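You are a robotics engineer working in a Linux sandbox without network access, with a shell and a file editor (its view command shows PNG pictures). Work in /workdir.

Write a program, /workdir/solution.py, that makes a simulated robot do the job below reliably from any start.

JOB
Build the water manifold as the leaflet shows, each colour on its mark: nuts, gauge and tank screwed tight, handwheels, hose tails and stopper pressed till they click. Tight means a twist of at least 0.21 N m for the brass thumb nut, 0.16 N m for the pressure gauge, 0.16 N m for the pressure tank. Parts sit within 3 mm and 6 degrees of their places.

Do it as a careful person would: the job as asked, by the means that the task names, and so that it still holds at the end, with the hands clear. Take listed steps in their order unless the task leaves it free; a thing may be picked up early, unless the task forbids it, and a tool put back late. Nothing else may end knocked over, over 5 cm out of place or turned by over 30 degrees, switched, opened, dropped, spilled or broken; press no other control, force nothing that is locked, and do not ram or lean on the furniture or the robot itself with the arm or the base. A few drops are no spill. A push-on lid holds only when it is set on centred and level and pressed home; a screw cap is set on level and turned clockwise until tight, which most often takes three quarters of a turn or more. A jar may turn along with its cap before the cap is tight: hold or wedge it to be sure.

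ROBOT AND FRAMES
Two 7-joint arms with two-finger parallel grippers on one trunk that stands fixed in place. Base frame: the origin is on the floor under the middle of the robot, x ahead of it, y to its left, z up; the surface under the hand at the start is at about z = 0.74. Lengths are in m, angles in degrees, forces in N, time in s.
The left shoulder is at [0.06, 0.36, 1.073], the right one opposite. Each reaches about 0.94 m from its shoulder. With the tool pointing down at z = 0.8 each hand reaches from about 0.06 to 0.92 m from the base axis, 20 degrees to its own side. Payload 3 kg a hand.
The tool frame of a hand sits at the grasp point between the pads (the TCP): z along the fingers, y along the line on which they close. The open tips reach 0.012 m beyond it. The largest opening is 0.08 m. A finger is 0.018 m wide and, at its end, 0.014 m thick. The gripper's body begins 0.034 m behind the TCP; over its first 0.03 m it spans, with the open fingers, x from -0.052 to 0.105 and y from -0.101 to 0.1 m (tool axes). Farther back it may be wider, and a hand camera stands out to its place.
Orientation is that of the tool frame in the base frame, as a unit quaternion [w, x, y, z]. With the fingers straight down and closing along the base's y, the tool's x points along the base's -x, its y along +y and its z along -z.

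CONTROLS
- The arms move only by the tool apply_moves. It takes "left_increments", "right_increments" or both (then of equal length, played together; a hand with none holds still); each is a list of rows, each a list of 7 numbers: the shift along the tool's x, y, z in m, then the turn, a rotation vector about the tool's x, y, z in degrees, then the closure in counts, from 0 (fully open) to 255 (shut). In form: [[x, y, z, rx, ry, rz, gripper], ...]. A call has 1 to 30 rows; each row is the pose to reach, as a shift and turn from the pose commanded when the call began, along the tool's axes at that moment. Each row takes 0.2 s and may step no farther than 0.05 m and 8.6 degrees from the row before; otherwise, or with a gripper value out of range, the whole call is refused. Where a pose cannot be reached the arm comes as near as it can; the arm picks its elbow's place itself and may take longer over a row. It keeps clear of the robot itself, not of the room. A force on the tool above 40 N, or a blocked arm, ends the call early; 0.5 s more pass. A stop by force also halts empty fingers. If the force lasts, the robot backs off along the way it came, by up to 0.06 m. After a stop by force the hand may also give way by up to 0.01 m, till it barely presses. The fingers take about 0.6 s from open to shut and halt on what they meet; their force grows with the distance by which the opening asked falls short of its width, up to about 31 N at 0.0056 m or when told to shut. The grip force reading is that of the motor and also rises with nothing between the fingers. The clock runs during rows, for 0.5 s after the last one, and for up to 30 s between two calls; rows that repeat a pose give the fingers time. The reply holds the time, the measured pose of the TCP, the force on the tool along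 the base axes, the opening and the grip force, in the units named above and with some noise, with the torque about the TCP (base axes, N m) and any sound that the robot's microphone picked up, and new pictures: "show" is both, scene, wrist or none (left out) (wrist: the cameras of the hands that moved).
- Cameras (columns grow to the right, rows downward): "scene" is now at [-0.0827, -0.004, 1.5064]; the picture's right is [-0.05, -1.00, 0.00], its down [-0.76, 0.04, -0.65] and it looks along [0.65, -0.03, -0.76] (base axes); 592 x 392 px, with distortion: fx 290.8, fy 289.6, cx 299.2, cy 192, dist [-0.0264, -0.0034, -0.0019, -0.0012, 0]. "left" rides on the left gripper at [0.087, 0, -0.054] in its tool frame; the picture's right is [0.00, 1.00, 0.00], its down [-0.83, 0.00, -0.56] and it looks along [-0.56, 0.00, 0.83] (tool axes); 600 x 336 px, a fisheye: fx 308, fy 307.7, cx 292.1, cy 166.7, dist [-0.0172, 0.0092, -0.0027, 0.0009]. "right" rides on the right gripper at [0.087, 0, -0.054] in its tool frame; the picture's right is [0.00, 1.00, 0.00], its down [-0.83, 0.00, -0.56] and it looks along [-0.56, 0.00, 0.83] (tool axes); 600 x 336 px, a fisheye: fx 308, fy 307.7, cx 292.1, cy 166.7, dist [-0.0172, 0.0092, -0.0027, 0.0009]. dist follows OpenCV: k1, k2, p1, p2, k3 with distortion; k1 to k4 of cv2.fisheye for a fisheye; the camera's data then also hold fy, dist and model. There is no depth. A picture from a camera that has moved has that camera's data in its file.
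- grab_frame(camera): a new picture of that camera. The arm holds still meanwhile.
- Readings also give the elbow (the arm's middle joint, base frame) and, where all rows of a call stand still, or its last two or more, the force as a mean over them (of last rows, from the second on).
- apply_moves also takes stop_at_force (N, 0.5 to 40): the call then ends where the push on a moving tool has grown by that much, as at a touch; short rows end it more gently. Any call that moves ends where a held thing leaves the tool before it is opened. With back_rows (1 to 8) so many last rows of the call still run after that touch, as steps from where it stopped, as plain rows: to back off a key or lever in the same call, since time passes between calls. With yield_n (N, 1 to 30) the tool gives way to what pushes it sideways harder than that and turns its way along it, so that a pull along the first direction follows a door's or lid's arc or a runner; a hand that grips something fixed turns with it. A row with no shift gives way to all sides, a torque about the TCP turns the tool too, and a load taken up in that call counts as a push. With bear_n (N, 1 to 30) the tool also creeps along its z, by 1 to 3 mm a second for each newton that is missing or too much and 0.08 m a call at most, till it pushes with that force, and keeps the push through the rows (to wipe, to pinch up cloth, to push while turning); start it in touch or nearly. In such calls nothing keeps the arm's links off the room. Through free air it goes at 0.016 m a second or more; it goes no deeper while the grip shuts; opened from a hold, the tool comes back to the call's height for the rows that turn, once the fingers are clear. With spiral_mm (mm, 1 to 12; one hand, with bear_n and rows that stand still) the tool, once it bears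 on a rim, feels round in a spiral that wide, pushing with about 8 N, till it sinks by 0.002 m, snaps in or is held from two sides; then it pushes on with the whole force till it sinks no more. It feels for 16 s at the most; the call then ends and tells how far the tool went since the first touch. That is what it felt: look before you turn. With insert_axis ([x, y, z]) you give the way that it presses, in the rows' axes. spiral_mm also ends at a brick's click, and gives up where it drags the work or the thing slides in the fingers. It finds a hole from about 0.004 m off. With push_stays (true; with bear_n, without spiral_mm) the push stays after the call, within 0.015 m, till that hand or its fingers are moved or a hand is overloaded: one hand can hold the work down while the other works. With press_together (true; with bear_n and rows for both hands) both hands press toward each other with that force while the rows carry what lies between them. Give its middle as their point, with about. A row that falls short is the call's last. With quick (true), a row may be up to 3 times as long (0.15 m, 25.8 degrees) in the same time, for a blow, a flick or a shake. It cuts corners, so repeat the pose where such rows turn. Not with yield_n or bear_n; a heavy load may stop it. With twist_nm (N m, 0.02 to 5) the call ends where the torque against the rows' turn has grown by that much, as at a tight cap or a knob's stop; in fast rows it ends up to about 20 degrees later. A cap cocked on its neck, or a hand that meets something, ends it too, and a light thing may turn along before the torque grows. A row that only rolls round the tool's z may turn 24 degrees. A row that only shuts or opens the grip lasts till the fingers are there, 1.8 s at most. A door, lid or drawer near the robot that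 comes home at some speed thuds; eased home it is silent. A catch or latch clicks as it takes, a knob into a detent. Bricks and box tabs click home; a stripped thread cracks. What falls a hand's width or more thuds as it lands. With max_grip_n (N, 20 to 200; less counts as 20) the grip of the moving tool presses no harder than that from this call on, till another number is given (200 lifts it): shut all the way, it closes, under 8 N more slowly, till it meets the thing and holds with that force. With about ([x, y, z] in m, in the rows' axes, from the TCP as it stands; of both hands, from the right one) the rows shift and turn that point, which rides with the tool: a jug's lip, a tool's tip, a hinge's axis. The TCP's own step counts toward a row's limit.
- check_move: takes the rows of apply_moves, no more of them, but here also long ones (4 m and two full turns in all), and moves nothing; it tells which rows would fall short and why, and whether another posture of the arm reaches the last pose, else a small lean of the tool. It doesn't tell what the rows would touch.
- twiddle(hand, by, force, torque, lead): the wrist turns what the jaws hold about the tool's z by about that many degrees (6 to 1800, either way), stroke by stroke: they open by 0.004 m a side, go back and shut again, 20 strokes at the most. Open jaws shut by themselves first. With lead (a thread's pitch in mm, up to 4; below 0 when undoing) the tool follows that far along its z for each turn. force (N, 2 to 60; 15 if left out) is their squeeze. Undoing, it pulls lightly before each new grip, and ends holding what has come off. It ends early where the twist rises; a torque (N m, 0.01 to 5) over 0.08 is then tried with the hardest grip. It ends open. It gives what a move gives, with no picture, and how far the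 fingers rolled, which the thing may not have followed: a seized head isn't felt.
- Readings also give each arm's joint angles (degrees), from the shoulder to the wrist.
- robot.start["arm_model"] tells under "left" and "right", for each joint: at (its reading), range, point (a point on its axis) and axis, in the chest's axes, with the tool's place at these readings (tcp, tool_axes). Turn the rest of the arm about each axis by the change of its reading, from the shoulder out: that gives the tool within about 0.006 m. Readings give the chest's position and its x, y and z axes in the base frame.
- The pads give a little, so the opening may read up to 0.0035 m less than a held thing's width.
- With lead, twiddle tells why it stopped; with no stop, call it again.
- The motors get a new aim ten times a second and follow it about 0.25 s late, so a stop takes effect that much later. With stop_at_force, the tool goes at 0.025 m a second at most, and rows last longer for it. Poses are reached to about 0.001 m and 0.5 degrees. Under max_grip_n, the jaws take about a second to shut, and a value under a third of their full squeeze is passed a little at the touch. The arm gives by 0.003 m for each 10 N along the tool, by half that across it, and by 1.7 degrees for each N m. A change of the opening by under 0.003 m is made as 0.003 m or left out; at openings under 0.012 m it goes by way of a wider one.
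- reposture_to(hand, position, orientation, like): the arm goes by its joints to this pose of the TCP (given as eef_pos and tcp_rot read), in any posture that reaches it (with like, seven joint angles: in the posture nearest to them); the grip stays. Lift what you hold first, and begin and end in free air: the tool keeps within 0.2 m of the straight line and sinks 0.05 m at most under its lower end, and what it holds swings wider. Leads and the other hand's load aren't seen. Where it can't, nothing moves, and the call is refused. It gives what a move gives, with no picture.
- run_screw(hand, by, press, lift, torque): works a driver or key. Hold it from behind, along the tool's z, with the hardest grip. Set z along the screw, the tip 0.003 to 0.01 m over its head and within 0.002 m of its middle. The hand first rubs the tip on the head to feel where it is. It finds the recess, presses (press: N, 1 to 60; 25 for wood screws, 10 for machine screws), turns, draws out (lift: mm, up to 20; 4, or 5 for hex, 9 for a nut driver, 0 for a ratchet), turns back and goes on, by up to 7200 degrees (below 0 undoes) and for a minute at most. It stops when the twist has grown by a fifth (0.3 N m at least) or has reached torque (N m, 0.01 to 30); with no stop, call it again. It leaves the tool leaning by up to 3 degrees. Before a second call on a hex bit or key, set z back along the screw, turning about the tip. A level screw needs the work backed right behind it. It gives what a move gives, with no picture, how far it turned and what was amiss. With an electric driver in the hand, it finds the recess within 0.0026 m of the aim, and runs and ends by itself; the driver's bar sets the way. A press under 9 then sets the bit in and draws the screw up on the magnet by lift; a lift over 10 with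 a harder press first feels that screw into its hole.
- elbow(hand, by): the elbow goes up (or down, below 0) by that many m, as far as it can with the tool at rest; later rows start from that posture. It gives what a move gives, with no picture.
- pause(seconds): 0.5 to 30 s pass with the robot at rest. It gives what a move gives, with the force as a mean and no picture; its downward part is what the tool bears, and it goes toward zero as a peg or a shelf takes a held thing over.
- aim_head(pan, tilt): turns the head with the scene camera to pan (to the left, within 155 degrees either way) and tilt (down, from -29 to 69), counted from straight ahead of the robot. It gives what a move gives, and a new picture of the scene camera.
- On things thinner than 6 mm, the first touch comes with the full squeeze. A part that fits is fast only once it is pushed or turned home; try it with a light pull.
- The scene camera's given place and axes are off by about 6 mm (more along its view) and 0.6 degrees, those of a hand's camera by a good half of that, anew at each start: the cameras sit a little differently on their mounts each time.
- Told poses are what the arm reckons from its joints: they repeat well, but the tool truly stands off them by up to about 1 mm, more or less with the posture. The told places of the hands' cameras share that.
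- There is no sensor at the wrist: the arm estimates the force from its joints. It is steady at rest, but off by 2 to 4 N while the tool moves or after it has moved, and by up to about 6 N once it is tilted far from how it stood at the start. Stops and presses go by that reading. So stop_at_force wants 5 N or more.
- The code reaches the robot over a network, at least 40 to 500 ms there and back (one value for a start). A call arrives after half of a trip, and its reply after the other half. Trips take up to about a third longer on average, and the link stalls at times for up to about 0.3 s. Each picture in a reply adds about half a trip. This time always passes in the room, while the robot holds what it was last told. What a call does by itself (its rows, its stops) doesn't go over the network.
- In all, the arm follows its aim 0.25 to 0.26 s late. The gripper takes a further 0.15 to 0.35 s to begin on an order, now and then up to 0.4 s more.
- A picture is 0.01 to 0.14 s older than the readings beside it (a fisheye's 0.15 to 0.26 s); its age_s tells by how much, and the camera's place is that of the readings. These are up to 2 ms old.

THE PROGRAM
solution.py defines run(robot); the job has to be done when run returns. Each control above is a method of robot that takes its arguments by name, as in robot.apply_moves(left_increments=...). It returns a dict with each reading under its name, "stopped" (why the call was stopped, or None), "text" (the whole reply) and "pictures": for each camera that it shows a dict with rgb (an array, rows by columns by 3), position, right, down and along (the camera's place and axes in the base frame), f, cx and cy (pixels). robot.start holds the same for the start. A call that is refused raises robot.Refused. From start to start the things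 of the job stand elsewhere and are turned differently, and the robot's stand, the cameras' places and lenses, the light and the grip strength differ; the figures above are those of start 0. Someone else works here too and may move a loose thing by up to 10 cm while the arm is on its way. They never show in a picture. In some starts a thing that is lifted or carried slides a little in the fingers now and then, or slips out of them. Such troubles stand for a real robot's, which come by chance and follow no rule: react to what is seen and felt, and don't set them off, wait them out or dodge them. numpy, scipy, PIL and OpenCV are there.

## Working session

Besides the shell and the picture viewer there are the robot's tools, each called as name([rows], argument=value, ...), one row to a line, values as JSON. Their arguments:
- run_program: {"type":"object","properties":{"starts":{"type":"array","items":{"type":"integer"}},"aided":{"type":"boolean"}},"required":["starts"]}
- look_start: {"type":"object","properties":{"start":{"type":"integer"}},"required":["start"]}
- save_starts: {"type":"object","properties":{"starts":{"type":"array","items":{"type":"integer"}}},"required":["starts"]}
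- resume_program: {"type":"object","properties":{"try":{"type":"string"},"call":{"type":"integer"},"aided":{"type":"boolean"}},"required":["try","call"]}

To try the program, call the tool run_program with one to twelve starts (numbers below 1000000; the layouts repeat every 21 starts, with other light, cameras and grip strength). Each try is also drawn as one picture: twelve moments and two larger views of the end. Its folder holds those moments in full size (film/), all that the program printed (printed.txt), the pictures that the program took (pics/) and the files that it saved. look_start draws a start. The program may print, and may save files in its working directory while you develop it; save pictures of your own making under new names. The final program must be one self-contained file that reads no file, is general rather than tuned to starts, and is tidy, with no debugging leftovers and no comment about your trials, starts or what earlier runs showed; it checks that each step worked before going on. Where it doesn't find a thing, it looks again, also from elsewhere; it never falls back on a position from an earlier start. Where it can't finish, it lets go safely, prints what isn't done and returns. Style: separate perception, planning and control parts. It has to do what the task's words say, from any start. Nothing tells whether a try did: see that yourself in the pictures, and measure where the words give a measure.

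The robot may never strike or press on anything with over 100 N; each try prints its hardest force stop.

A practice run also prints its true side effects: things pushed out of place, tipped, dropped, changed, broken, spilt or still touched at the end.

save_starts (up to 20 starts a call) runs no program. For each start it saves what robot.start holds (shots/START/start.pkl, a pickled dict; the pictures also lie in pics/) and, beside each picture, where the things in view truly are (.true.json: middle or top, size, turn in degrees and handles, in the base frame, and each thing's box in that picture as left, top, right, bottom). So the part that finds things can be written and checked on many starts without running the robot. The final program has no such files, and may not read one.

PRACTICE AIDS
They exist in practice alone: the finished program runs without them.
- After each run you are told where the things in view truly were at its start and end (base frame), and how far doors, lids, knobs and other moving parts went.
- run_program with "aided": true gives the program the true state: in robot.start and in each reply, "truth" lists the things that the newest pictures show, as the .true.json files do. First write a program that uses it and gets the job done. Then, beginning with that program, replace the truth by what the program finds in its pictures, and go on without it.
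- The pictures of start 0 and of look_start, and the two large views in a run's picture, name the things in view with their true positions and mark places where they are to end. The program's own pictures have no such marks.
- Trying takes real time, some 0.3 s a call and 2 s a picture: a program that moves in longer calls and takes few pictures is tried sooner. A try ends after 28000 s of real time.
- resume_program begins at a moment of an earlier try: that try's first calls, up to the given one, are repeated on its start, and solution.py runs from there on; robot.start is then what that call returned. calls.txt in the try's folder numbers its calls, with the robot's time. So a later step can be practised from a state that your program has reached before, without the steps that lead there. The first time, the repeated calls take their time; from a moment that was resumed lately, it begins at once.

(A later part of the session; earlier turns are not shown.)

View /workdir/runs/027_start117/film.png

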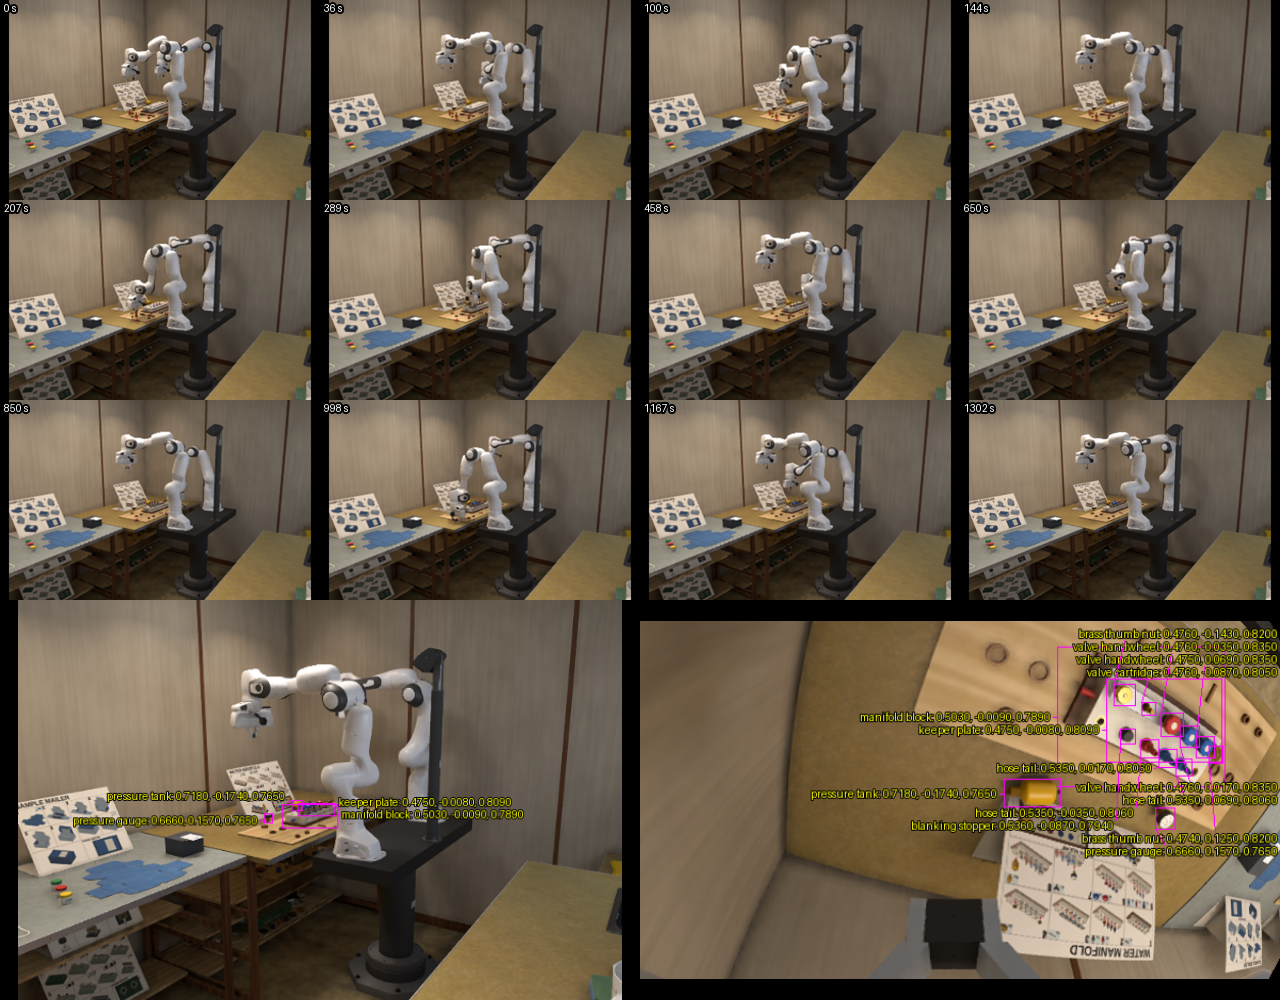

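```bash
cd /workdir; wc -l dev/src/*; sed -n '425,460p' runs/027_start117/calls.log | cut -c1-330
```

```text
    18 dev/src/00_head.py
   170 dev/src/10_geometry.py
   255 dev/src/20_shapes.py
   407 dev/src/30_views.py
   386 dev/src/40_scene.py
   605 dev/src/50_planning.py
   652 dev/src/60_control.py
  2493 total
```

```bash
cd /workdir; cat dev/src/60_control.py
```

```text
# ======================================================================================
# Control: the hands
# ======================================================================================

class Setback(Exception):
    """An action failed in a way that can be made good. `spot` is where things may have moved."""

    def __init__(self, hand, reason, spot=None):
        super().__init__(reason)
        self.hand, self.spot = hand, spot


class Dropped(Setback):
    """The held part has left the hand."""


class OutOfReach(Setback):
    """The arm has no way to a pose, and has stayed in free air."""


class Refusal(Setback):
    """The robot has refused a call, and nothing has moved."""


class Unfinished(Exception):
    """The job cannot be taken any further."""


class Link:
    """The robot, its newest readings and the number of clicks that it has heard."""

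    def __init__(self, robot):
        self.robot, self.reading, self.clicks = robot, robot.start, 0

    @property
    def fell_short(self):
        return "out of reach" in self.reading["text"]

    def call(self, control, **arguments):
        self.reading = getattr(self.robot, control)(**arguments)
        sounds = [line for line in self.reading["text"].splitlines() if line.startswith("heard")]
        self.clicks += any("snap" in sound or "click" in sound for sound in sounds)
        log_call(control, arguments, self.reading)  #DBG
        return self.reading["stopped"] or ""


class Hand:
    """One arm with its gripper and camera. Its poses are true ones: the calibration is allowed for."""

    MOST_ROWS = 30

    def __init__(self, side, link):
        start = link.reading
        self.side, self.link, self.load, self.unreached = side, link, None, None
        self.outward = 1 if side == "left" else -1
        self.chain = Chain(start["arm_model"][side], Pose(start["chest position"], np.transpose(start["chest axes"])))
        self.calibration = Calibration(self.chain)
        self.opening = self.gap
        self.camera = self.told_tool.inverse() @ self.view().told

    def read(self, name):
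        return self.link.reading[f"{self.side}_{name}"]

    @property
    def joints(self):
        return np.radians(self.read("joint angles"))

    @property
    def gap(self):
        return self.read("finger_gap")

    @property
    def told_tool(self):
        return Pose(self.read("eef_pos"), Rotation.from_quat(np.roll(self.read("tcp_rot"), -1)).as_matrix())

    @property
    def tool(self):
        return self.calibration.deflection(self.joints) @ self.told_tool @ self.calibration.fingers

    @property
    def held(self):
        return Body(self.load.kind, self.tool @ self.load.pose)

    def view(self):
        picture = self.link.reading["pictures"][self.side]
        return View(picture, self.side, self.joints, self.told_tool, self.gap).calibrate(self.calibration)

    def rows(self, origin, poses):
        rows, previous, closure = [], np.zeros(3), int(round(255 * (1 - self.opening / WIDEST_OPENING)))
        for pose in poses:
            rotation = np.degrees(Rotation.from_matrix(origin.R.T @ pose.R).as_rotvec())
            previous = min(rotation, rotation - 360 * unit(rotation), key=lambda vector: norm(vector - previous))
            rows.append([*origin.local(pose.p).tolist(), *previous.tolist(), closure])
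        return {f"{self.side}_increments": rows}

    def can_follow(self, poses):
        rows = self.rows(self.tool, poses[::-(len(poses) // self.MOST_ROWS + 1)][::-1])
        reply = self.link.robot.check_move(**rows)
        log_check(rows, reply)  #DBG
        return not any("fall short" in key for key in reply)

    def command(self, control, **arguments):
        """Uses a control of the robot; returns why it stopped early, if it did."""
        self.unreached = None
        try:
            stopped = self.link.call(control, **arguments)
        except self.link.robot.Refused as refusal:
            raise Refusal(self, f"the robot refused a move: {refusal}") from refusal
        if self.load and ("left the tool" in stopped or self.gap < 4 * MM):
            lost, self.load = self.held, None
            raise Dropped(self, f"the {lost.kind.name} slipped out of the hand", lost.centre)
        return stopped

    def follow(self, poses, show="none", **options):
        """Plays the poses as rows; returns why the robot stopped early, if it did."""
        origin, stopped = self.unreached or self.tool, ""
        while poses and not stopped:
            batch, poses = poses[:self.MOST_ROWS], poses[self.MOST_ROWS:]
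            stopped = self.command("apply_moves", **self.rows(origin, batch), show="none" if poses else show, **options)
            origin = self.tool if self.link.fell_short else batch[-1]
        return stopped

    def go(self, poses, **options):
        if self.follow(poses, **options) or not self.tool.is_near(poses[-1], 8 * MM, 3):
            raise Setback(self, "the arm did not get to its pose", self.tool.p)

    def swing_to(self, pose, joints):
        """Goes to the pose by the arm's joints, in the posture nearest to these angles."""
        orientation = np.roll(Rotation.from_matrix(pose.R).as_quat(), 1).tolist()
        try:
            self.command("reposture_to", hand=self.side, position=pose.p.tolist(), orientation=orientation,
                         like=np.degrees(joints).tolist())
        except Refusal:
            say("REFUSED", sys.exception())  #DBG
            return False
        return True

    def look(self, poses=()):
        """Goes along the poses and takes a picture at rest."""
        poses = list(poses) or [self.tool]
        self.go(poses + poses[-1:] * 2, show="wrist")
        return self.view()

    def settle(self, goal):
        for tolerance in (MM, 0.7 * MM):
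            if not self.tool.is_near(goal, tolerance, 0.7):
                self.go(line(self.tool, goal) + [goal])

    def feel(self, goal, force, step):
        """Moves towards the goal until something pushes back with this force; tells whether it did."""
        stopped = self.follow(line(self.unreached or self.tool, goal, step), stop_at_force=force)
        if not stopped and not self.link.fell_short and norm(self.tool.p - goal.p) > 1.5 * MM:
            self.unreached = goal   # rows count from the pose that the arm was last told
        return bool(stopped)

    def feel_for_hole(self):
        self.follow([self.tool] * 2, bear_n=12, spiral_mm=4, insert_axis=(-UP @ self.tool.R).tolist())
        self.relax()

    def relax(self):
        """Ends whatever push the arm keeps up: a stop by force makes it hold the pose that it has."""
        self.feel(self.tool.shifted(2 * MM * UP), 0.5, 0.5 * MM)

    def set_opening(self, opening, **options):
        self.opening = opening
        self.follow([self.tool] * 2, **options)

    def take(self, aim):
        """Shuts on a part at the aim, which the pads centre between them."""
        self.set_opening(0, max_grip_n=200)
        if not -5 * MM < self.gap - aim.load.width < 3 * MM:
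            self.set_opening(aim.opening)
            raise Setback(self, f"the fingers missed the {aim.load.kind.name}", aim.tool.p)
        self.load = replace(aim.load, pose=aim.load.pose.shifted(self.tool.local(aim.tool.p) * [1, 0, 1]))

    def let_go(self, opening, distance):
        self.load, self.opening = None, opening
        self.go([self.tool] * 2 + line(self.tool, self.tool.backed(distance), 20 * MM))

    def roll(self, degrees, opening, **options):
        """Sets the fingers, then rolls the tool about its z; returns how far it rolled."""
        start, before, self.opening = self.tool, self.joints, opening
        angles = np.linspace(0, degrees, int(np.ceil(abs(degrees) / ROW_ROLL)) + 1)
        stopped = self.follow([start] + [start.turned(turn(start.z, angle)) for angle in angles], **options)
        return self.chain.roll_range(before)[1] - self.chain.roll_range(self.joints)[1] if stopped else degrees

    def tighten(self, torque, pitch):
        """Turns what lies between the fingers clockwise; tells whether its twist rose to the torque."""
        stopped = self.command("twiddle", hand=self.side, by=180, force=25, torque=torque, lead=pitch / MM)
        self.opening = self.gap
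        return "rose to the torque" in stopped


# ======================================================================================
# Control: the job
# ======================================================================================

SEAT_TOLERANCE = 2.8 * MM
TWIST_GUARD = 0.35         # N m at which a long stroke ends early


class Assembler:
    """Takes each part through the actions that its state calls for, and makes setbacks good."""

    MOST_ACTIONS, MOST_SURVEYS = 24, 4

    def __init__(self, robot):
        self.link = Link(robot)
        self.hands = [Hand(side, self.link) for side in SIDES]
        self.scene = self.planner = self.aim = None
        self.done, self.turned, self.unconfirmed, self.clicks_before, self.surveys = [], {}, [], 0, 0

    def build(self):
        self.survey()
        for slot in SLOTS:
            checkpoint(self, slot)  #DBG
            self.install(slot)

    def install(self, slot):
        self.planner.start_afresh()
        for _ in range(self.MOST_ACTIONS):
            try:
                if slot not in self.scene.filled or any(hand.load for hand in self.hands):
                    self.advance(slot)
                elif self.finish(slot):
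                    self.done.append(slot)
                    return
            except Setback as setback:
                self.recover(setback)
        raise Unfinished(f"the {slot} did not go home")

    def advance(self, slot):
        hand = next((hand for hand in self.hands if hand.load), None)
        if hand is None:
            return self.fetch(slot.kind)
        wanted = hand.load.kind is slot.kind and slot not in self.scene.filled
        if wanted and (aim := self.planner.seating(hand, hand.load)):
            self.seat(aim, slot)
        elif wanted and (aims := self.planner.hand_over(hand, hand.load)):
            self.hand_over(*aims)
        else:
            self.set_down(hand)

    def recover(self, setback):
        count_setback(setback)  #DBG
        hand = setback.hand
        if self.aim and not isinstance(setback, Dropped):
            self.planner.refuse(self.aim)
        self.aim = None
        if isinstance(setback, OutOfReach):
            return
        try:
            hand.follow(line(hand.tool, hand.tool.shifted(0.05 * UP) if hand.load else hand.tool.backed(0.05), 15 * MM))
            if setback.spot is not None:
                self.search(setback.spot)
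        except Setback as further:
            say("SETBACK in recovery", further)  #DBG
            if isinstance(further, Dropped):
                self.recover(further)

    # ---- Moving about

    def travel(self, hand, goal, aim=None, alone=True):
        """The rows to a goal from which the hand can go on to its aim; the other hand makes room unless it is needed."""
        if alone:
            self.park(self.hands[1 - self.hands.index(hand)])
        obstacles, then = self.scene and Obstacles(self.scene), [aim.tool] if aim else []
        poses = route(hand, goal, obstacles)
        if poses and not keeps_posture(hand, [*poses, *then], obstacles):
            self.reposture(hand, goal, aim.swivel if aim else 0, obstacles)
            poses = route(hand, goal, obstacles)
            if poses and obstacles and forearm_room(hand, [*poses, *then], obstacles) < LEAST_ROOM:
                poses = None
        if poses is None or not hand.can_follow([*poses, *then]):
            raise OutOfReach(hand, "the arm cannot get there")
        return poses

    @staticmethod
    def reposture(hand, goal, swivel, obstacles):
        """Brings the arm into its elbow-up posture: over the goal if it can, else where it is."""
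        rise = line(hand.tool, aloft(hand, hand.tool))
        if not hand.tool.is_near(rise[-1], 5 * MM, 5):
            if not hand.can_follow(rise):
                return
            hand.go(rise)
        poses = [aloft(hand, goal), hand.tool]
        for pose, joints, solved in zip(poses, *hand.chain.solve(poses, swivel)):
            if solved and (not obstacles or swings_clear(hand, joints, obstacles)) and hand.swing_to(pose, joints):
                return

    def park(self, hand):
        goal = parking_pose(hand)
        if not hand.tool.is_near(goal, 0.02, 10):
            hand.go(self.travel(hand, goal, alone=False))

    def hover(self, aim, goal):
        """Takes the hand to a pose short of its aim and returns its view from there."""
        self.aim = aim
        say("aim", describe(aim))  #DBG
        view = aim.hand.look(self.travel(aim.hand, goal, aim))
        keep(self, view, aim)  #DBG
        return view

    # ---- Looking

    def views_from(self, hand, poses):
        views = []
        for pose in poses:
            try:
                views.append(hand.look(self.travel(hand, pose)))
            except Dropped:
                raise
            except Setback:
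                say("SETBACK in looking", sys.exception())  #DBG
                continue
        return views

    def survey(self):
        """Looks over the whole bench and finds everything anew; the first time it also calibrates the cameras."""
        while self.surveys < self.MOST_SURVEYS:
            attempt, self.surveys = self.surveys, self.surveys + 1
            views = [view for hand in self.hands for view in self.views_from(hand, [overview_pose(hand, attempt)])]
            block = find_block(views)
            if block is None:
                continue
            views = [view for hand in self.hands[::-1]
                     for view in self.views_from(hand, survey_poses(hand, block, attempt))]
            if self.take_in(views, block):
                return self.look_again([body for body in self.scene.loose if body.doubtful])
        raise Unfinished("the bench does not show what is needed")

    def take_in(self, views, block):
        close = [view for view in views if norm(view.pose.p - block.p) < 0.36]
        calibrations = {hand.side: hand.calibration for hand in self.hands}
        if {view.side for view in close} != set(SIDES):
            return False
        if self.scene:
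            fit = fit_marks(self.scene, block, close, FLAT)
        else:
            fit = calibrate(calibrations, close, block)
            for side, calibration in calibrations.items():
                calibration.learn_fingers([view.calibrate(calibration) for view in views if view.side == side])
        say("survey agreement", round(fit.agreement, 2), fit.body.pose.p, heading(fit.body.pose.x))  #DBG
        views = [view.calibrate(calibrations[view.side]) for view in views]
        block = fit.body.pose
        board = fit.agreement > 0.5 and find_board(views, block)
        leaflet = board and find_leaflet(views, board)
< truncated lines 350-364 >
...:
            if not follow_block(self.scene, views) and norm((spot - self.scene.block.p)[:2]) < 0.2:
                return self.survey()
            forget_moved(self.scene, views)
            find_parts(self.scene, views)
            keep_survey(self, views)  #DBG

    def look_again(self, bodies):
        """Finds these loose parts anew, from close by."""
        for body in bodies:
            if body in self.scene.loose and self.planner.lookouts(body.centre):
                self.scene.loose.remove(body)
                self.search(body.centre)

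    # ---- Handling

    def fetch(self, kind):
        aim = self.planner.fetch(kind)
        if aim is None:
            self.look_again([body for body in self.scene.loose if body.kind is kind])
            aim = self.planner.fetch(kind)
        if aim is None:
            nudge = first_found(self.planner.nudge(body) for body in self.scene.loose if body.kind is kind)
            return self.push(*nudge) if nudge else self.survey()
        hand, wanted = aim.hand, aim.body.kind is kind
        hand.opening = aim.opening
        view = self.hover(aim, aim.tool.backed(HOVER))
        body = confirm(aim.body, view, self.scene)
        self.scene.loose.remove(aim.body)
        if body is None:
            self.unconfirmed.append(aim.body)
            if not 3 <= self.scene.denials(aim.body) < MOST_DENIALS:
                raise Setback(hand, f"the {aim.body.kind.name} does not show where it was", aim.body.centre)
            body = aim.body   # other views keep showing it just there, so the fingers will tell
        self.scene.loose.append(body)
        if moved := forget_moved(self.scene, [view]):
            self.aim = None
            raise Setback(hand, f"the {moved[0].kind.name} has moved", moved[0].centre)
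        if aim := self.planner.grip(body, wanted=wanted):
            self.pick_up(aim)

    def push(self, start, end):
        hand = start.hand
        hand.opening = 0
        self.hover(start, start.tool.backed(HOVER))
        if hand.feel(start.tool, 9, 5 * MM):
            raise Setback(hand, "the hand met something", start.tool.p)
        self.scene.loose.remove(start.body)
        hand.feel(end.tool, 8, 4 * MM)
        clear = hand.tool.shifted(5 * MM * unit(start.tool.p - end.tool.p))
        hand.follow([clear] + line(clear, clear.backed(HOVER), 20 * MM))
        self.search(end.body.centre)

    def pick_up(self, aim):
        self.aim, hand = aim, aim.hand
        say("pick", describe(aim))  #DBG
        hand.opening = aim.opening
        hand.go(self.travel(hand, aim.tool.backed(HOVER), aim) + [aim.tool.backed(0.045)] * 2)
        self.reach_in(aim)
        self.scene.loose.remove(aim.body)
        hand.go(line(hand.tool, hand.tool.shifted(0.03 * UP), 8 * MM))

    @staticmethod
    def reach_in(aim):
        hand = aim.hand
        touched = hand.feel(aim.tool, 8, 5 * MM)
        if not hand.tool.is_near(aim.tool, 4 * MM if touched else 6 * MM, 3):
            raise Setback(hand, "the hand met something", aim.tool.p)
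        if not touched:
            hand.settle(aim.tool)
        hand.take(aim)

    def hand_over(self, give, take):
        giver, taker = give.hand, take.hand
        views = [self.hover(give, give.tool)]
        self.aim, taker.opening = take, take.opening
        views.append(taker.look(self.travel(taker, take.tool.backed(HOVER), take, alone=False)))
        keep(self, views[-1], take)  #DBG
        giver.load = see_load(giver.load, views, self.scene)
        take = replace(take, tool=giver.held.pose @ take.load.pose.inverse())
        taker.go(line(taker.tool, take.tool.backed(0.05)) + [take.tool.backed(0.05)])
        self.reach_in(take)
        giver.let_go(give.opening, HOVER)

    def set_down(self, hand):
        aim = self.planner.resting_place(hand, hand.load)
        if aim is None:
            raise Unfinished(f"there is no free place for the {hand.load.kind.name}")
        hand.load = see_load(hand.load, [self.hover(aim, aim.tool.shifted(0.03 * UP))], self.scene)
        goal = aim.body.pose @ hand.load.pose.inverse()
        hand.go(line(hand.tool, goal.shifted(0.012 * UP)))
        hand.feel(goal.shifted(-8 * MM * UP), 5, 1.5 * MM)
        self.scene.loose.append(hand.held)
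        hand.let_go(aim.opening, 0.05)

    def seat(self, aim, slot):
        hand, kind = aim.hand, slot.kind
        view = self.hover(aim, over_slot(aim.tool, kind))
        self.clicks_before, self.turned[slot] = self.link.clicks, 0
        for attempt in range(3):
            self.line_up(hand, slot, view)
            for force in (7, 13):
                if not self.has_entered(hand, slot):
                    hand.feel(self.holding(hand, slot, kind.entered - 6 * MM), force, 2 * MM)
            if not self.has_entered(hand, slot):
                keep(self, hand.look(), aim)  #DBG
                if misjudged := self.foot_height(hand) > kind.touch + 1.2 * MM:
                    line_of_sight = hand.camera.p - hand.load.pose.apply(kind.middle)   # which a view leaves least sure
                    self.learn_from_touch(hand, slot, line_of_sight, 4 * MM)
                if attempt or not misjudged:
                    hand.feel_for_hole()
            if self.has_entered(hand, slot):
                if kind.is_tippy:
                    self.start_thread(hand, slot)
                self.scene.filled.append(slot)
                return hand.let_go(aim.opening, 0.035)
            rise = max(kind.touch + 12 * MM - self.foot_height(hand), 5 * MM)
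            view = hand.look(line(hand.tool, hand.tool.shifted(rise * UP), 8 * MM))
            keep(self, view, aim)  #DBG
        raise Setback(hand, f"the {kind.name} did not go in")

    def line_up(self, hand, slot, view):
        """Brings the held part just over its slot, by where the view shows the two."""
        for _ in range(3):
            hand.load = see_load(hand.load, [view], self.scene)
            if not follow_block(self.scene, [view], [hand.held]):
                raise Setback(hand, "the block does not show where it was", self.scene.block.p)
            goal = self.holding(hand, slot, slot.kind.touch + 4 * MM)
            over_goal = goal.shifted((hand.tool.p[2] - goal.p[2]) * UP)
            if hand.tool.is_near(over_goal, 3 * MM, 0.3 if slot.kind is PLATE else 3):
                break
            view = hand.look(line(hand.tool, goal.shifted(4 * MM * UP)))
            keep(self, view, self.aim)  #DBG
        if slot.kind.is_tippy:
            self.stand_beside(hand, slot)
        elif hand.feel(goal, 9, 5 * MM):
            self.learn_from_touch(hand, slot, UP @ hand.tool.R, 20 * MM)
            raise Setback(hand, f"the {slot.kind.name} hangs lower than it seemed to")
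        hand.settle(self.holding(hand, slot, slot.kind.touch + 4 * MM))

    def stand_beside(self, hand, slot):
        """Stands the held part next to its shallow hole for a moment, to feel its height and see where its foot is."""
        aside = beside(slot, self.scene.block)
        hand.go(line(hand.tool, self.holding(hand, slot, self.foot_height(hand)).shifted(aside)))
        if hand.feel(self.holding(hand, slot, -20 * MM).shifted(aside), 7, 2 * MM):
            self.learn_from_touch(hand, slot, UP @ hand.tool.R, 20 * MM)
            view = hand.look()
            keep(self, view, self.aim)  #DBG
            follow_block(self.scene, [view], [hand.held])
            hand.load = see_foot(hand.load, view, self.scene)
        clear = hand.tool.shifted(5 * MM * UP)
        hand.go([clear] * 2 + line(clear, self.holding(hand, slot, 5 * MM), 10 * MM))

    def learn_from_touch(self, hand, slot, direction, limit):
        """Shifts the load along a direction in the tool frame, so that it touches where the hand has felt it do."""
        excess = np.clip(self.foot_height(hand) - slot.kind.touch, -limit, limit)
        say("touch excess %.1f" % (excess / MM))  #DBG
        shift = -excess * direction / max(UP @ hand.tool.R @ direction, 0.7 * norm(direction))
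        hand.load = replace(hand.load, pose=hand.load.pose.shifted(shift))

    def holding(self, hand, slot, height):
        """The pose of the hand that holds its part upright over the slot, with the foot at this height."""
        place, part = slot.pose(self.scene.block, height), hand.held.pose
        if slot.kind is PLATE:
            axes = place.R @ turn(UP, 180 * (part.x @ place.x < 0))
        else:
            axes = swing(part.z, UP) @ part.R
        return Pose(place.p, axes) @ hand.load.pose.inverse()

    def foot_height(self, hand):
        return hand.held.pose.p[2] - self.scene.block.p[2]

    def has_entered(self, hand, slot):
        kind = slot.kind
        say("height %.1f entered %.1f off" % (self.foot_height(hand) / MM, kind.entered / MM), (hand.held.pose.p - slot.pose(self.scene.block, 0).p)[:2] / MM)  #DBG
        return self.foot_height(hand) < kind.lodged

    def start_thread(self, hand, slot):
        """Screws the held part in by a first stroke, and tries with a light pull whether the thread has caught."""
        start, axis = hand.tool, hand.held.pose.p
        stroke = [start.turned(turn(-UP, angle), axis).shifted(-slot.kind.pitch * angle / 360 * UP)
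                  for angle in np.linspace(0, FIRST_STROKE, int(FIRST_STROKE / ROW_TURN) + 2)]
        hand.follow([pose.shifted(-1.5 * MM * UP) for pose in stroke[:-1]] + stroke[-1:], twist_nm=TWIST_GUARD)
        self.turned[slot] = FIRST_STROKE
        rest = hand.tool
        hand.feel(rest.shifted(5 * MM * UP), 6, MM)
        say("pull rise %.1f" % ((hand.tool.p[2] - rest.p[2]) / MM), "sank %.1f" % ((start.p[2] - rest.p[2]) / MM))  #DBG
        if hand.tool.p[2] > rest.p[2] + 3 * MM:
            raise Setback(hand, f"the thread of the {slot.kind.name} did not catch")
        hand.go([rest])

    # ---- Making fast

    def finish(self, slot):
        """Presses or screws home a part that is in its slot; tells whether it then sits as it should."""
        kind = slot.kind
        height, width, _ = kind.grips[0] if kind.turns else (0, 0, 0)
        tcp, opening = (height + 2) * MM, opening_for(width * MM, 10 * MM)
        if not kind.turns:
            tcp, opening = kind.length + FINGER_REACH, 0
        aim = self.planner.over(slot, kind.seated + tcp, opening)
        if aim is None:
            raise Unfinished(f"no hand gets at the {slot}")
        aim.hand.opening = opening
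        proud = self.inspect(slot, self.hover(aim, aim.tool.backed(0.05)))
        if kind.turns:
            tight = self.screw(aim.hand, slot, tcp, opening)
            view = aim.hand.look(line(aim.hand.tool, aim.hand.tool.backed(0.05)))
            return self.inspect(slot, view) < SEAT_TOLERANCE and tight
        if kind.clicks:
            return self.press(aim.hand, slot, tcp, (34, 38))
        return proud < SEAT_TOLERANCE or self.press(aim.hand, slot, tcp, (14,))

    def inspect(self, slot, view):
        """How far the part stands proud of its seat; a part that does not show there is looked for from elsewhere."""
        follow_block(self.scene, [view])
        share, proud = see_slot(slot, [view], self.scene)
        keep(self, view, self.aim)  #DBG
        if share > 0.3:
            return proud
        spot = slot.pose(self.scene.block, 0).p
        views = self.look_round(spot)
        if views and follow_block(self.scene, views) and see_slot(slot, views, self.scene)[0] < 0.3:
            self.scene.filled.remove(slot)
        raise Setback(self.aim.hand, f"the {slot.kind.name} does not show in its place", spot)

    def press(self, hand, slot, tcp, forces):
        """Presses with the shut fingertips until the part clicks; tells whether it did or else feels seated."""
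        seat = Pose(slot.pose(self.scene.block, slot.kind.seated + tcp).p, hand.tool.R)
        hand.go(line(hand.tool, seat.backed(slot.kind.lodged - slot.kind.seated + 0.01)))
        if not hand.feel(seat.backed(-10 * MM), 6, 2 * MM) and hand.tool.p[2] < seat.p[2] - 6 * MM:
            self.scene.filled.remove(slot)
            self.turned.pop(slot)
            raise Setback(hand, f"the fingers found no {slot.kind.name} in its place", seat.p)
        say("press from %.1f" % ((hand.tool.p[2] - seat.p[2]) / MM))  #DBG
        for force in forces:
            if self.link.clicks == self.clicks_before or not slot.kind.clicks:
                hand.feel(seat.backed(-0.016), force, MM)
                say("press to %.1f" % ((hand.tool.p[2] - seat.p[2]) / MM), self.link.clicks - self.clicks_before)  #DBG
        proud = hand.tool.p[2] - seat.p[2]
        hand.go(line(hand.tool, seat.backed(0.025)))
        return self.link.clicks > self.clicks_before or proud < (0.5 * MM if slot.kind.clicks else SEAT_TOLERANCE)

    def screw(self, hand, slot, tcp, opening):
        """Runs the part down its thread in long strokes, then tightens it; tells whether it took the torque."""
        kind, stalls = slot.kind, 0
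        while True:
            to_go = 360 * kind.turns - 60 - self.turned[slot]
            hand.roll(hand.chain.roll_range(hand.joints)[0], opening)
            height = max(kind.entered - kind.pitch * self.turned[slot] / 360, kind.seated)
            place = slot.pose(self.scene.block, height + tcp).p
            goal = Pose(place, tool_axes(spin_of(hand.tool.R))) @ hand.calibration.fingers
            if not hand.tool.is_near(goal, 5 * MM, 5):
                hand.go(line(hand.tool, goal.backed(0.03)))
                if hand.feel(goal, 9, 5 * MM):
                    raise Setback(hand, f"the fingers met the {kind.name}")
            hand.settle(goal)
            if to_go < 30 or stalls > 2:
                break
            stroke = min(to_go, hand.chain.roll_range(hand.joints)[1])
            rolled = hand.roll(stroke, 0, twist_nm=TWIST_GUARD, max_grip_n=20)
            self.turned[slot] += rolled
            stalls += rolled != stroke
        margins = (0.06,) * (4 + int(max(to_go, 0) / 180)) + (0.04, 0.02)
        return any(hand.tighten(kind.torque + margin, kind.pitch) for margin in margins)

    # ---- Leaving

    def leave(self):
        """Puts down what is still held and takes both hands clear of the work."""
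        for hand in self.hands:
            for action in (self.set_down, self.park) if hand.load else (self.park,):
                try:
                    action(hand)
                except (Setback, Unfinished, self.link.robot.Refused) as trouble:
                    print(f"The {hand.side} hand could not get clear: {trouble}.")


def run(robot):
    assembler = Assembler(robot)
    assembler = resume(assembler, robot)  #DBG
    try:
        assembler.build()
    except Exception as trouble:   # whatever it is, the hands still have to get clear
        say(traceback.format_exc())  #DBG
        print(f"Stopped: {trouble}.")
    assembler.leave()
    left = [str(slot) for slot in SLOTS if slot not in assembler.done]
    print("Not done: " + "; ".join(left) + "." if left else "The manifold is built.")
```

```bash
cd /workdir; ls runs/027_start117 | head -30; grep -n "" runs/027_start117/log.txt | tail -90 | cut -c1-220
```

```text
calls.log
calls.txt
ckpt_108.pkl
ckpt_126.pkl
ckpt_169.pkl
ckpt_218.pkl
ckpt_248.pkl
ckpt_284.pkl
ckpt_316.pkl
ckpt_355.pkl
ckpt_374.pkl
ckpt_400.pkl
ckpt_423.pkl
ckpt_46.pkl
ckpt_62.pkl
ckpt_76.pkl
ckpt_92.pkl
film
film.png
log.txt
pics
printed.txt
solution.py
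views.pkl
227: 389   911 height 37.0 entered 29.3 off [-0.39 -0.69]
228: 390   913 height 36.9 entered 29.3 off [-0.22 -0.58]
229: 392   918    > apply_moves {'bear_n': 12, 'spiral_mm': 4} stopped in row 2 (left hand): it sank and bears again, or is held from two sides; the commanded pose is now the measured one ['the left tool went since the f
230: 393   920 height 30.0 entered 29.3 off [ 2.66 -2.08]
231: 394   922 aim L  (0.474 0.019 0.854) spin -70 tilt 0 open 0 cost 1
232: 396   925 block ag 0.96 n 155 [-0.01 -0.74 -0.15] 0.02
233: 396   925 slot blue handwheel at -26 mm along the block ag 0.77 n 73 share 1.00 [0.54 0.22 1.31]
234: 398   929 press from 1.1
235: 399   934    > apply_moves {'stop_at_force': 34} stopped in row 17 (left hand): the force on the tool changed by as much as was asked; the commanded pose now lies on the row's line, as far  ['heard: snap']
236: 399   934 press to -0.3 1
237: 400   934 ===== red handwheel at +26 mm along the block real 1829
238: 400   934 aim L red handwheel t29 y177 (0.310 0.087 0.764) spin -168 tilt 29 open 49 cost 15
239: 402   942 confirm red handwheel ag 0.81 share 0.99 shift [-0.37  0.24  0.  ]
240: 402   942 pick L red handwheel t30 y177 (0.309 0.088 0.762) spin -168 tilt 30 open 49 cost 15
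241: 409   958 aim L  (0.473 -0.032 0.844) spin -62 tilt 0 open 47 cost 2
242: 411   962 load red handwheel firm 0.41 slid 0.36 ag 0.85 n 47 was [-2.14 -0.   15.84] [ 0.  0. -1.] is [-0.77 -0.68 18.23] [ 0.02  0.   -1.  ]
243: 411   962 block ag 0.92 n 125 [-0.27  0.21 -0.1 ] 0.47
244: 412   964 load red handwheel firm 0.36 slid 0.31 ag 0.88 n 50 was [-0.77 -0.68 18.23] [ 0.02  0.   -1.  ] is [-0.92 -0.79 18.06] [ 0.03  0.   -1.  ]
245: 412   964 block ag 0.88 n 138 [-0.04 -0.41  0.09] -0.48
246: 414   967 height 40.4 entered 29.3 off [-0.75 -0.26]
247: 415   969 height 34.1 entered 29.3 off [ 0.77 -0.58]
248: 416   971 height 28.7 entered 29.3 off [ 0.92 -0.88]
249: 416   971 height 28.7 entered 29.3 off [ 0.92 -0.88]
250: 417   973 aim L  (0.474 -0.034 0.854) spin -50 tilt 0 open 0 cost 2
251: 419   975 block ag 0.98 n 200 [-0.    0.27  0.01] -0.14
252: 419   975 slot red handwheel at +26 mm along the block ag 0.73 n 64 share 0.96 [0.06 0.05 2.33]
253: 421   979 press from 0.7
254: 422   983    > apply_moves {'stop_at_force': 34}  ['heard: snap']
255: 422   983 press to -0.6 1
256: 423   984 ===== red handwheel at +78 mm along the block real 1922
257: 423   984 aim L red handwheel t29 y90 (0.427 0.425 0.764) spin 63 tilt 14 open 49 cost 21
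258: 425   991 confirm red handwheel ag 0.91 share 0.99 shift [-0.25  0.4  -0.  ]
259: 425   991 pick L red handwheel t28 y88 (0.428 0.426 0.757) spin 88 tilt 3 open 49 cost 20
260: 431  1003 aim L  (0.475 -0.086 0.842) spin -44 tilt 25 open 47 cost 8
261: 433  1009 load red handwheel firm 0.73 slid 0.47 ag 0.69 n 40 was [ 6.31  0.   12.51] [-0.42  0.   -0.91] is [ 2.81 -0.09 15.86] [-0.43 -0.04 -0.9 ]
262: 433  1009 block ag 0.83 n 67 [ 0.18  1.01 -0.05] -0.09
263: 434  1011 load red handwheel firm 0.58 slid 0.59 ag 0.56 n 33 was [ 2.81 -0.09 15.86] [-0.43 -0.04 -0.9 ] is [ 3.08  0.28 15.85] [-0.42 -0.04 -0.91]
264: 434  1011 block ag 0.90 n 71 [-0.38 -0.34 -0.22] 0.31
265: 435  1012 height 41.1 entered 29.3 off [-0.62  0.03]
266: 436  1014 height 36.0 entered 29.3 off [-0.12  0.14]
267: 437  1016 height 36.0 entered 29.3 off [-0.22 -0.06]
268: 439  1028    > apply_moves {'bear_n': 12, 'spiral_mm': 4} stopped in row 2 (left hand): it sank and bears again, or is held from two sides; the commanded pose is now the measured one ['the left tool went since the f
269: 440  1029 height 28.1 entered 29.3 off [-3.69  4.15]
270: 441  1031 aim L  (0.474 -0.085 0.854) spin -60 tilt 0 open 0 cost 4
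271: 443  1034 block ag 0.97 n 159 [ 0.53 -0.56  0.09] -0.14
272: 443  1034 slot red handwheel at +78 mm along the block ag 0.04 n 4 share -0.82 [ 0.    0.01 -1.93]
273: 447  1040 block ag 0.85 n 356 [-0.42 -0.01 -0.  ] -0.11
274: 447  1040 slot red handwheel at +78 mm along the block ag 0.05 n 9 share -0.89 [-0.01 -0.01  1.63]
275: 447  1040 SETBACK the red handwheel does not show in its place
276: 452  1047 block ag 0.87 n 409 [-0.18 -0.26  0.25] 0.03
277: 452  1047 slot red handwheel at +78 mm along the block ag 0.04 n 8 share -0.89 [ 0.    0.   -0.55]
278: 452  1047 scene: pressure tank [ 717 -172  764] t91 y109 | pressure gauge [664 158 765] t0 y32 MISSING ['red handwheel']
279: 458  1058 block 0.57
280: 496  1116 survey agreement 0.68 [ 0.5  -0.01  0.8 ] -89.52996658153742
281: 496  1116 board 0.63
282: 496  1116 leaflet 0.71
283: 496  1116 slot red handwheel at +78 mm along the block ag 0.02 n 3 share -0.94 [ 0.   -0.01  2.96]
284: 496  1116 scene: pressure tank [ 717 -172  764] t91 y109 | pressure gauge [665 159 765] t0 y-17 MISSING ['red handwheel']
285: 502  1140 block 0.55
286: 540  1198 survey agreement 0.71 [ 0.5  -0.01  0.8 ] -89.49459500047668
287: 540  1198 board 0.69
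288: 540  1198 leaflet 0.7
289: 540  1198 slot red handwheel at +78 mm along the block ag 0.04 n 8 share -0.89 [ 0.   -0.01  2.68]
290: 540  1198 scene: pressure tank [ 717 -172  764] t90 y109 | pressure gauge [665 159 764] t0 y-47 MISSING ['red handwheel']
291: 546  1224 block 0.54
292: 584  1282 survey agreement 0.7 [ 0.5  -0.01  0.8 ] -89.49949680992373
293: 584  1282 board 0.67
294: 584  1282 leaflet 0.71
295: 584  1282 slot red handwheel at +78 mm along the block ag 0.04 n 7 share -0.91 [ 0.    0.03 13.27]
296: 584  1282 scene: pressure tank [ 717 -172  764] t91 y109 | pressure gauge [665 158 765] t0 y14 MISSING ['red handwheel']
297: 584  1282 Traceback (most recent call last):
298:  File "solution.py", line 2487, in run
299:    assembler.build()
300:    ~~~~~~~~~~~~~~~^^
301:  File "solution.py", line 2060, in build
302:    self.install(slot)
303:    ~~~~~~~~~~~~^^^^^^
304:  File "solution.py", line 2067, in install
305:    self.advance(slot)
306:    ~~~~~~~~~~~~^^^^^^
307:  File "solution.py", line 2078, in advance
308:    return self.fetch(slot.kind)
309:           ~~~~~~~~~~^^^^^^^^^^^
310:  File "solution.py", line 2228, in fetch
311:    return self.push(*nudge) if nudge else self.survey()
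312:                                           ~~~~~~~~~~~^^
313:  File "solution.py", line 2173, in survey
314:    raise Unfinished("the bench does not show what is needed")
315:<run_path>.Unfinished: the bench does not show what is needed
316:
```

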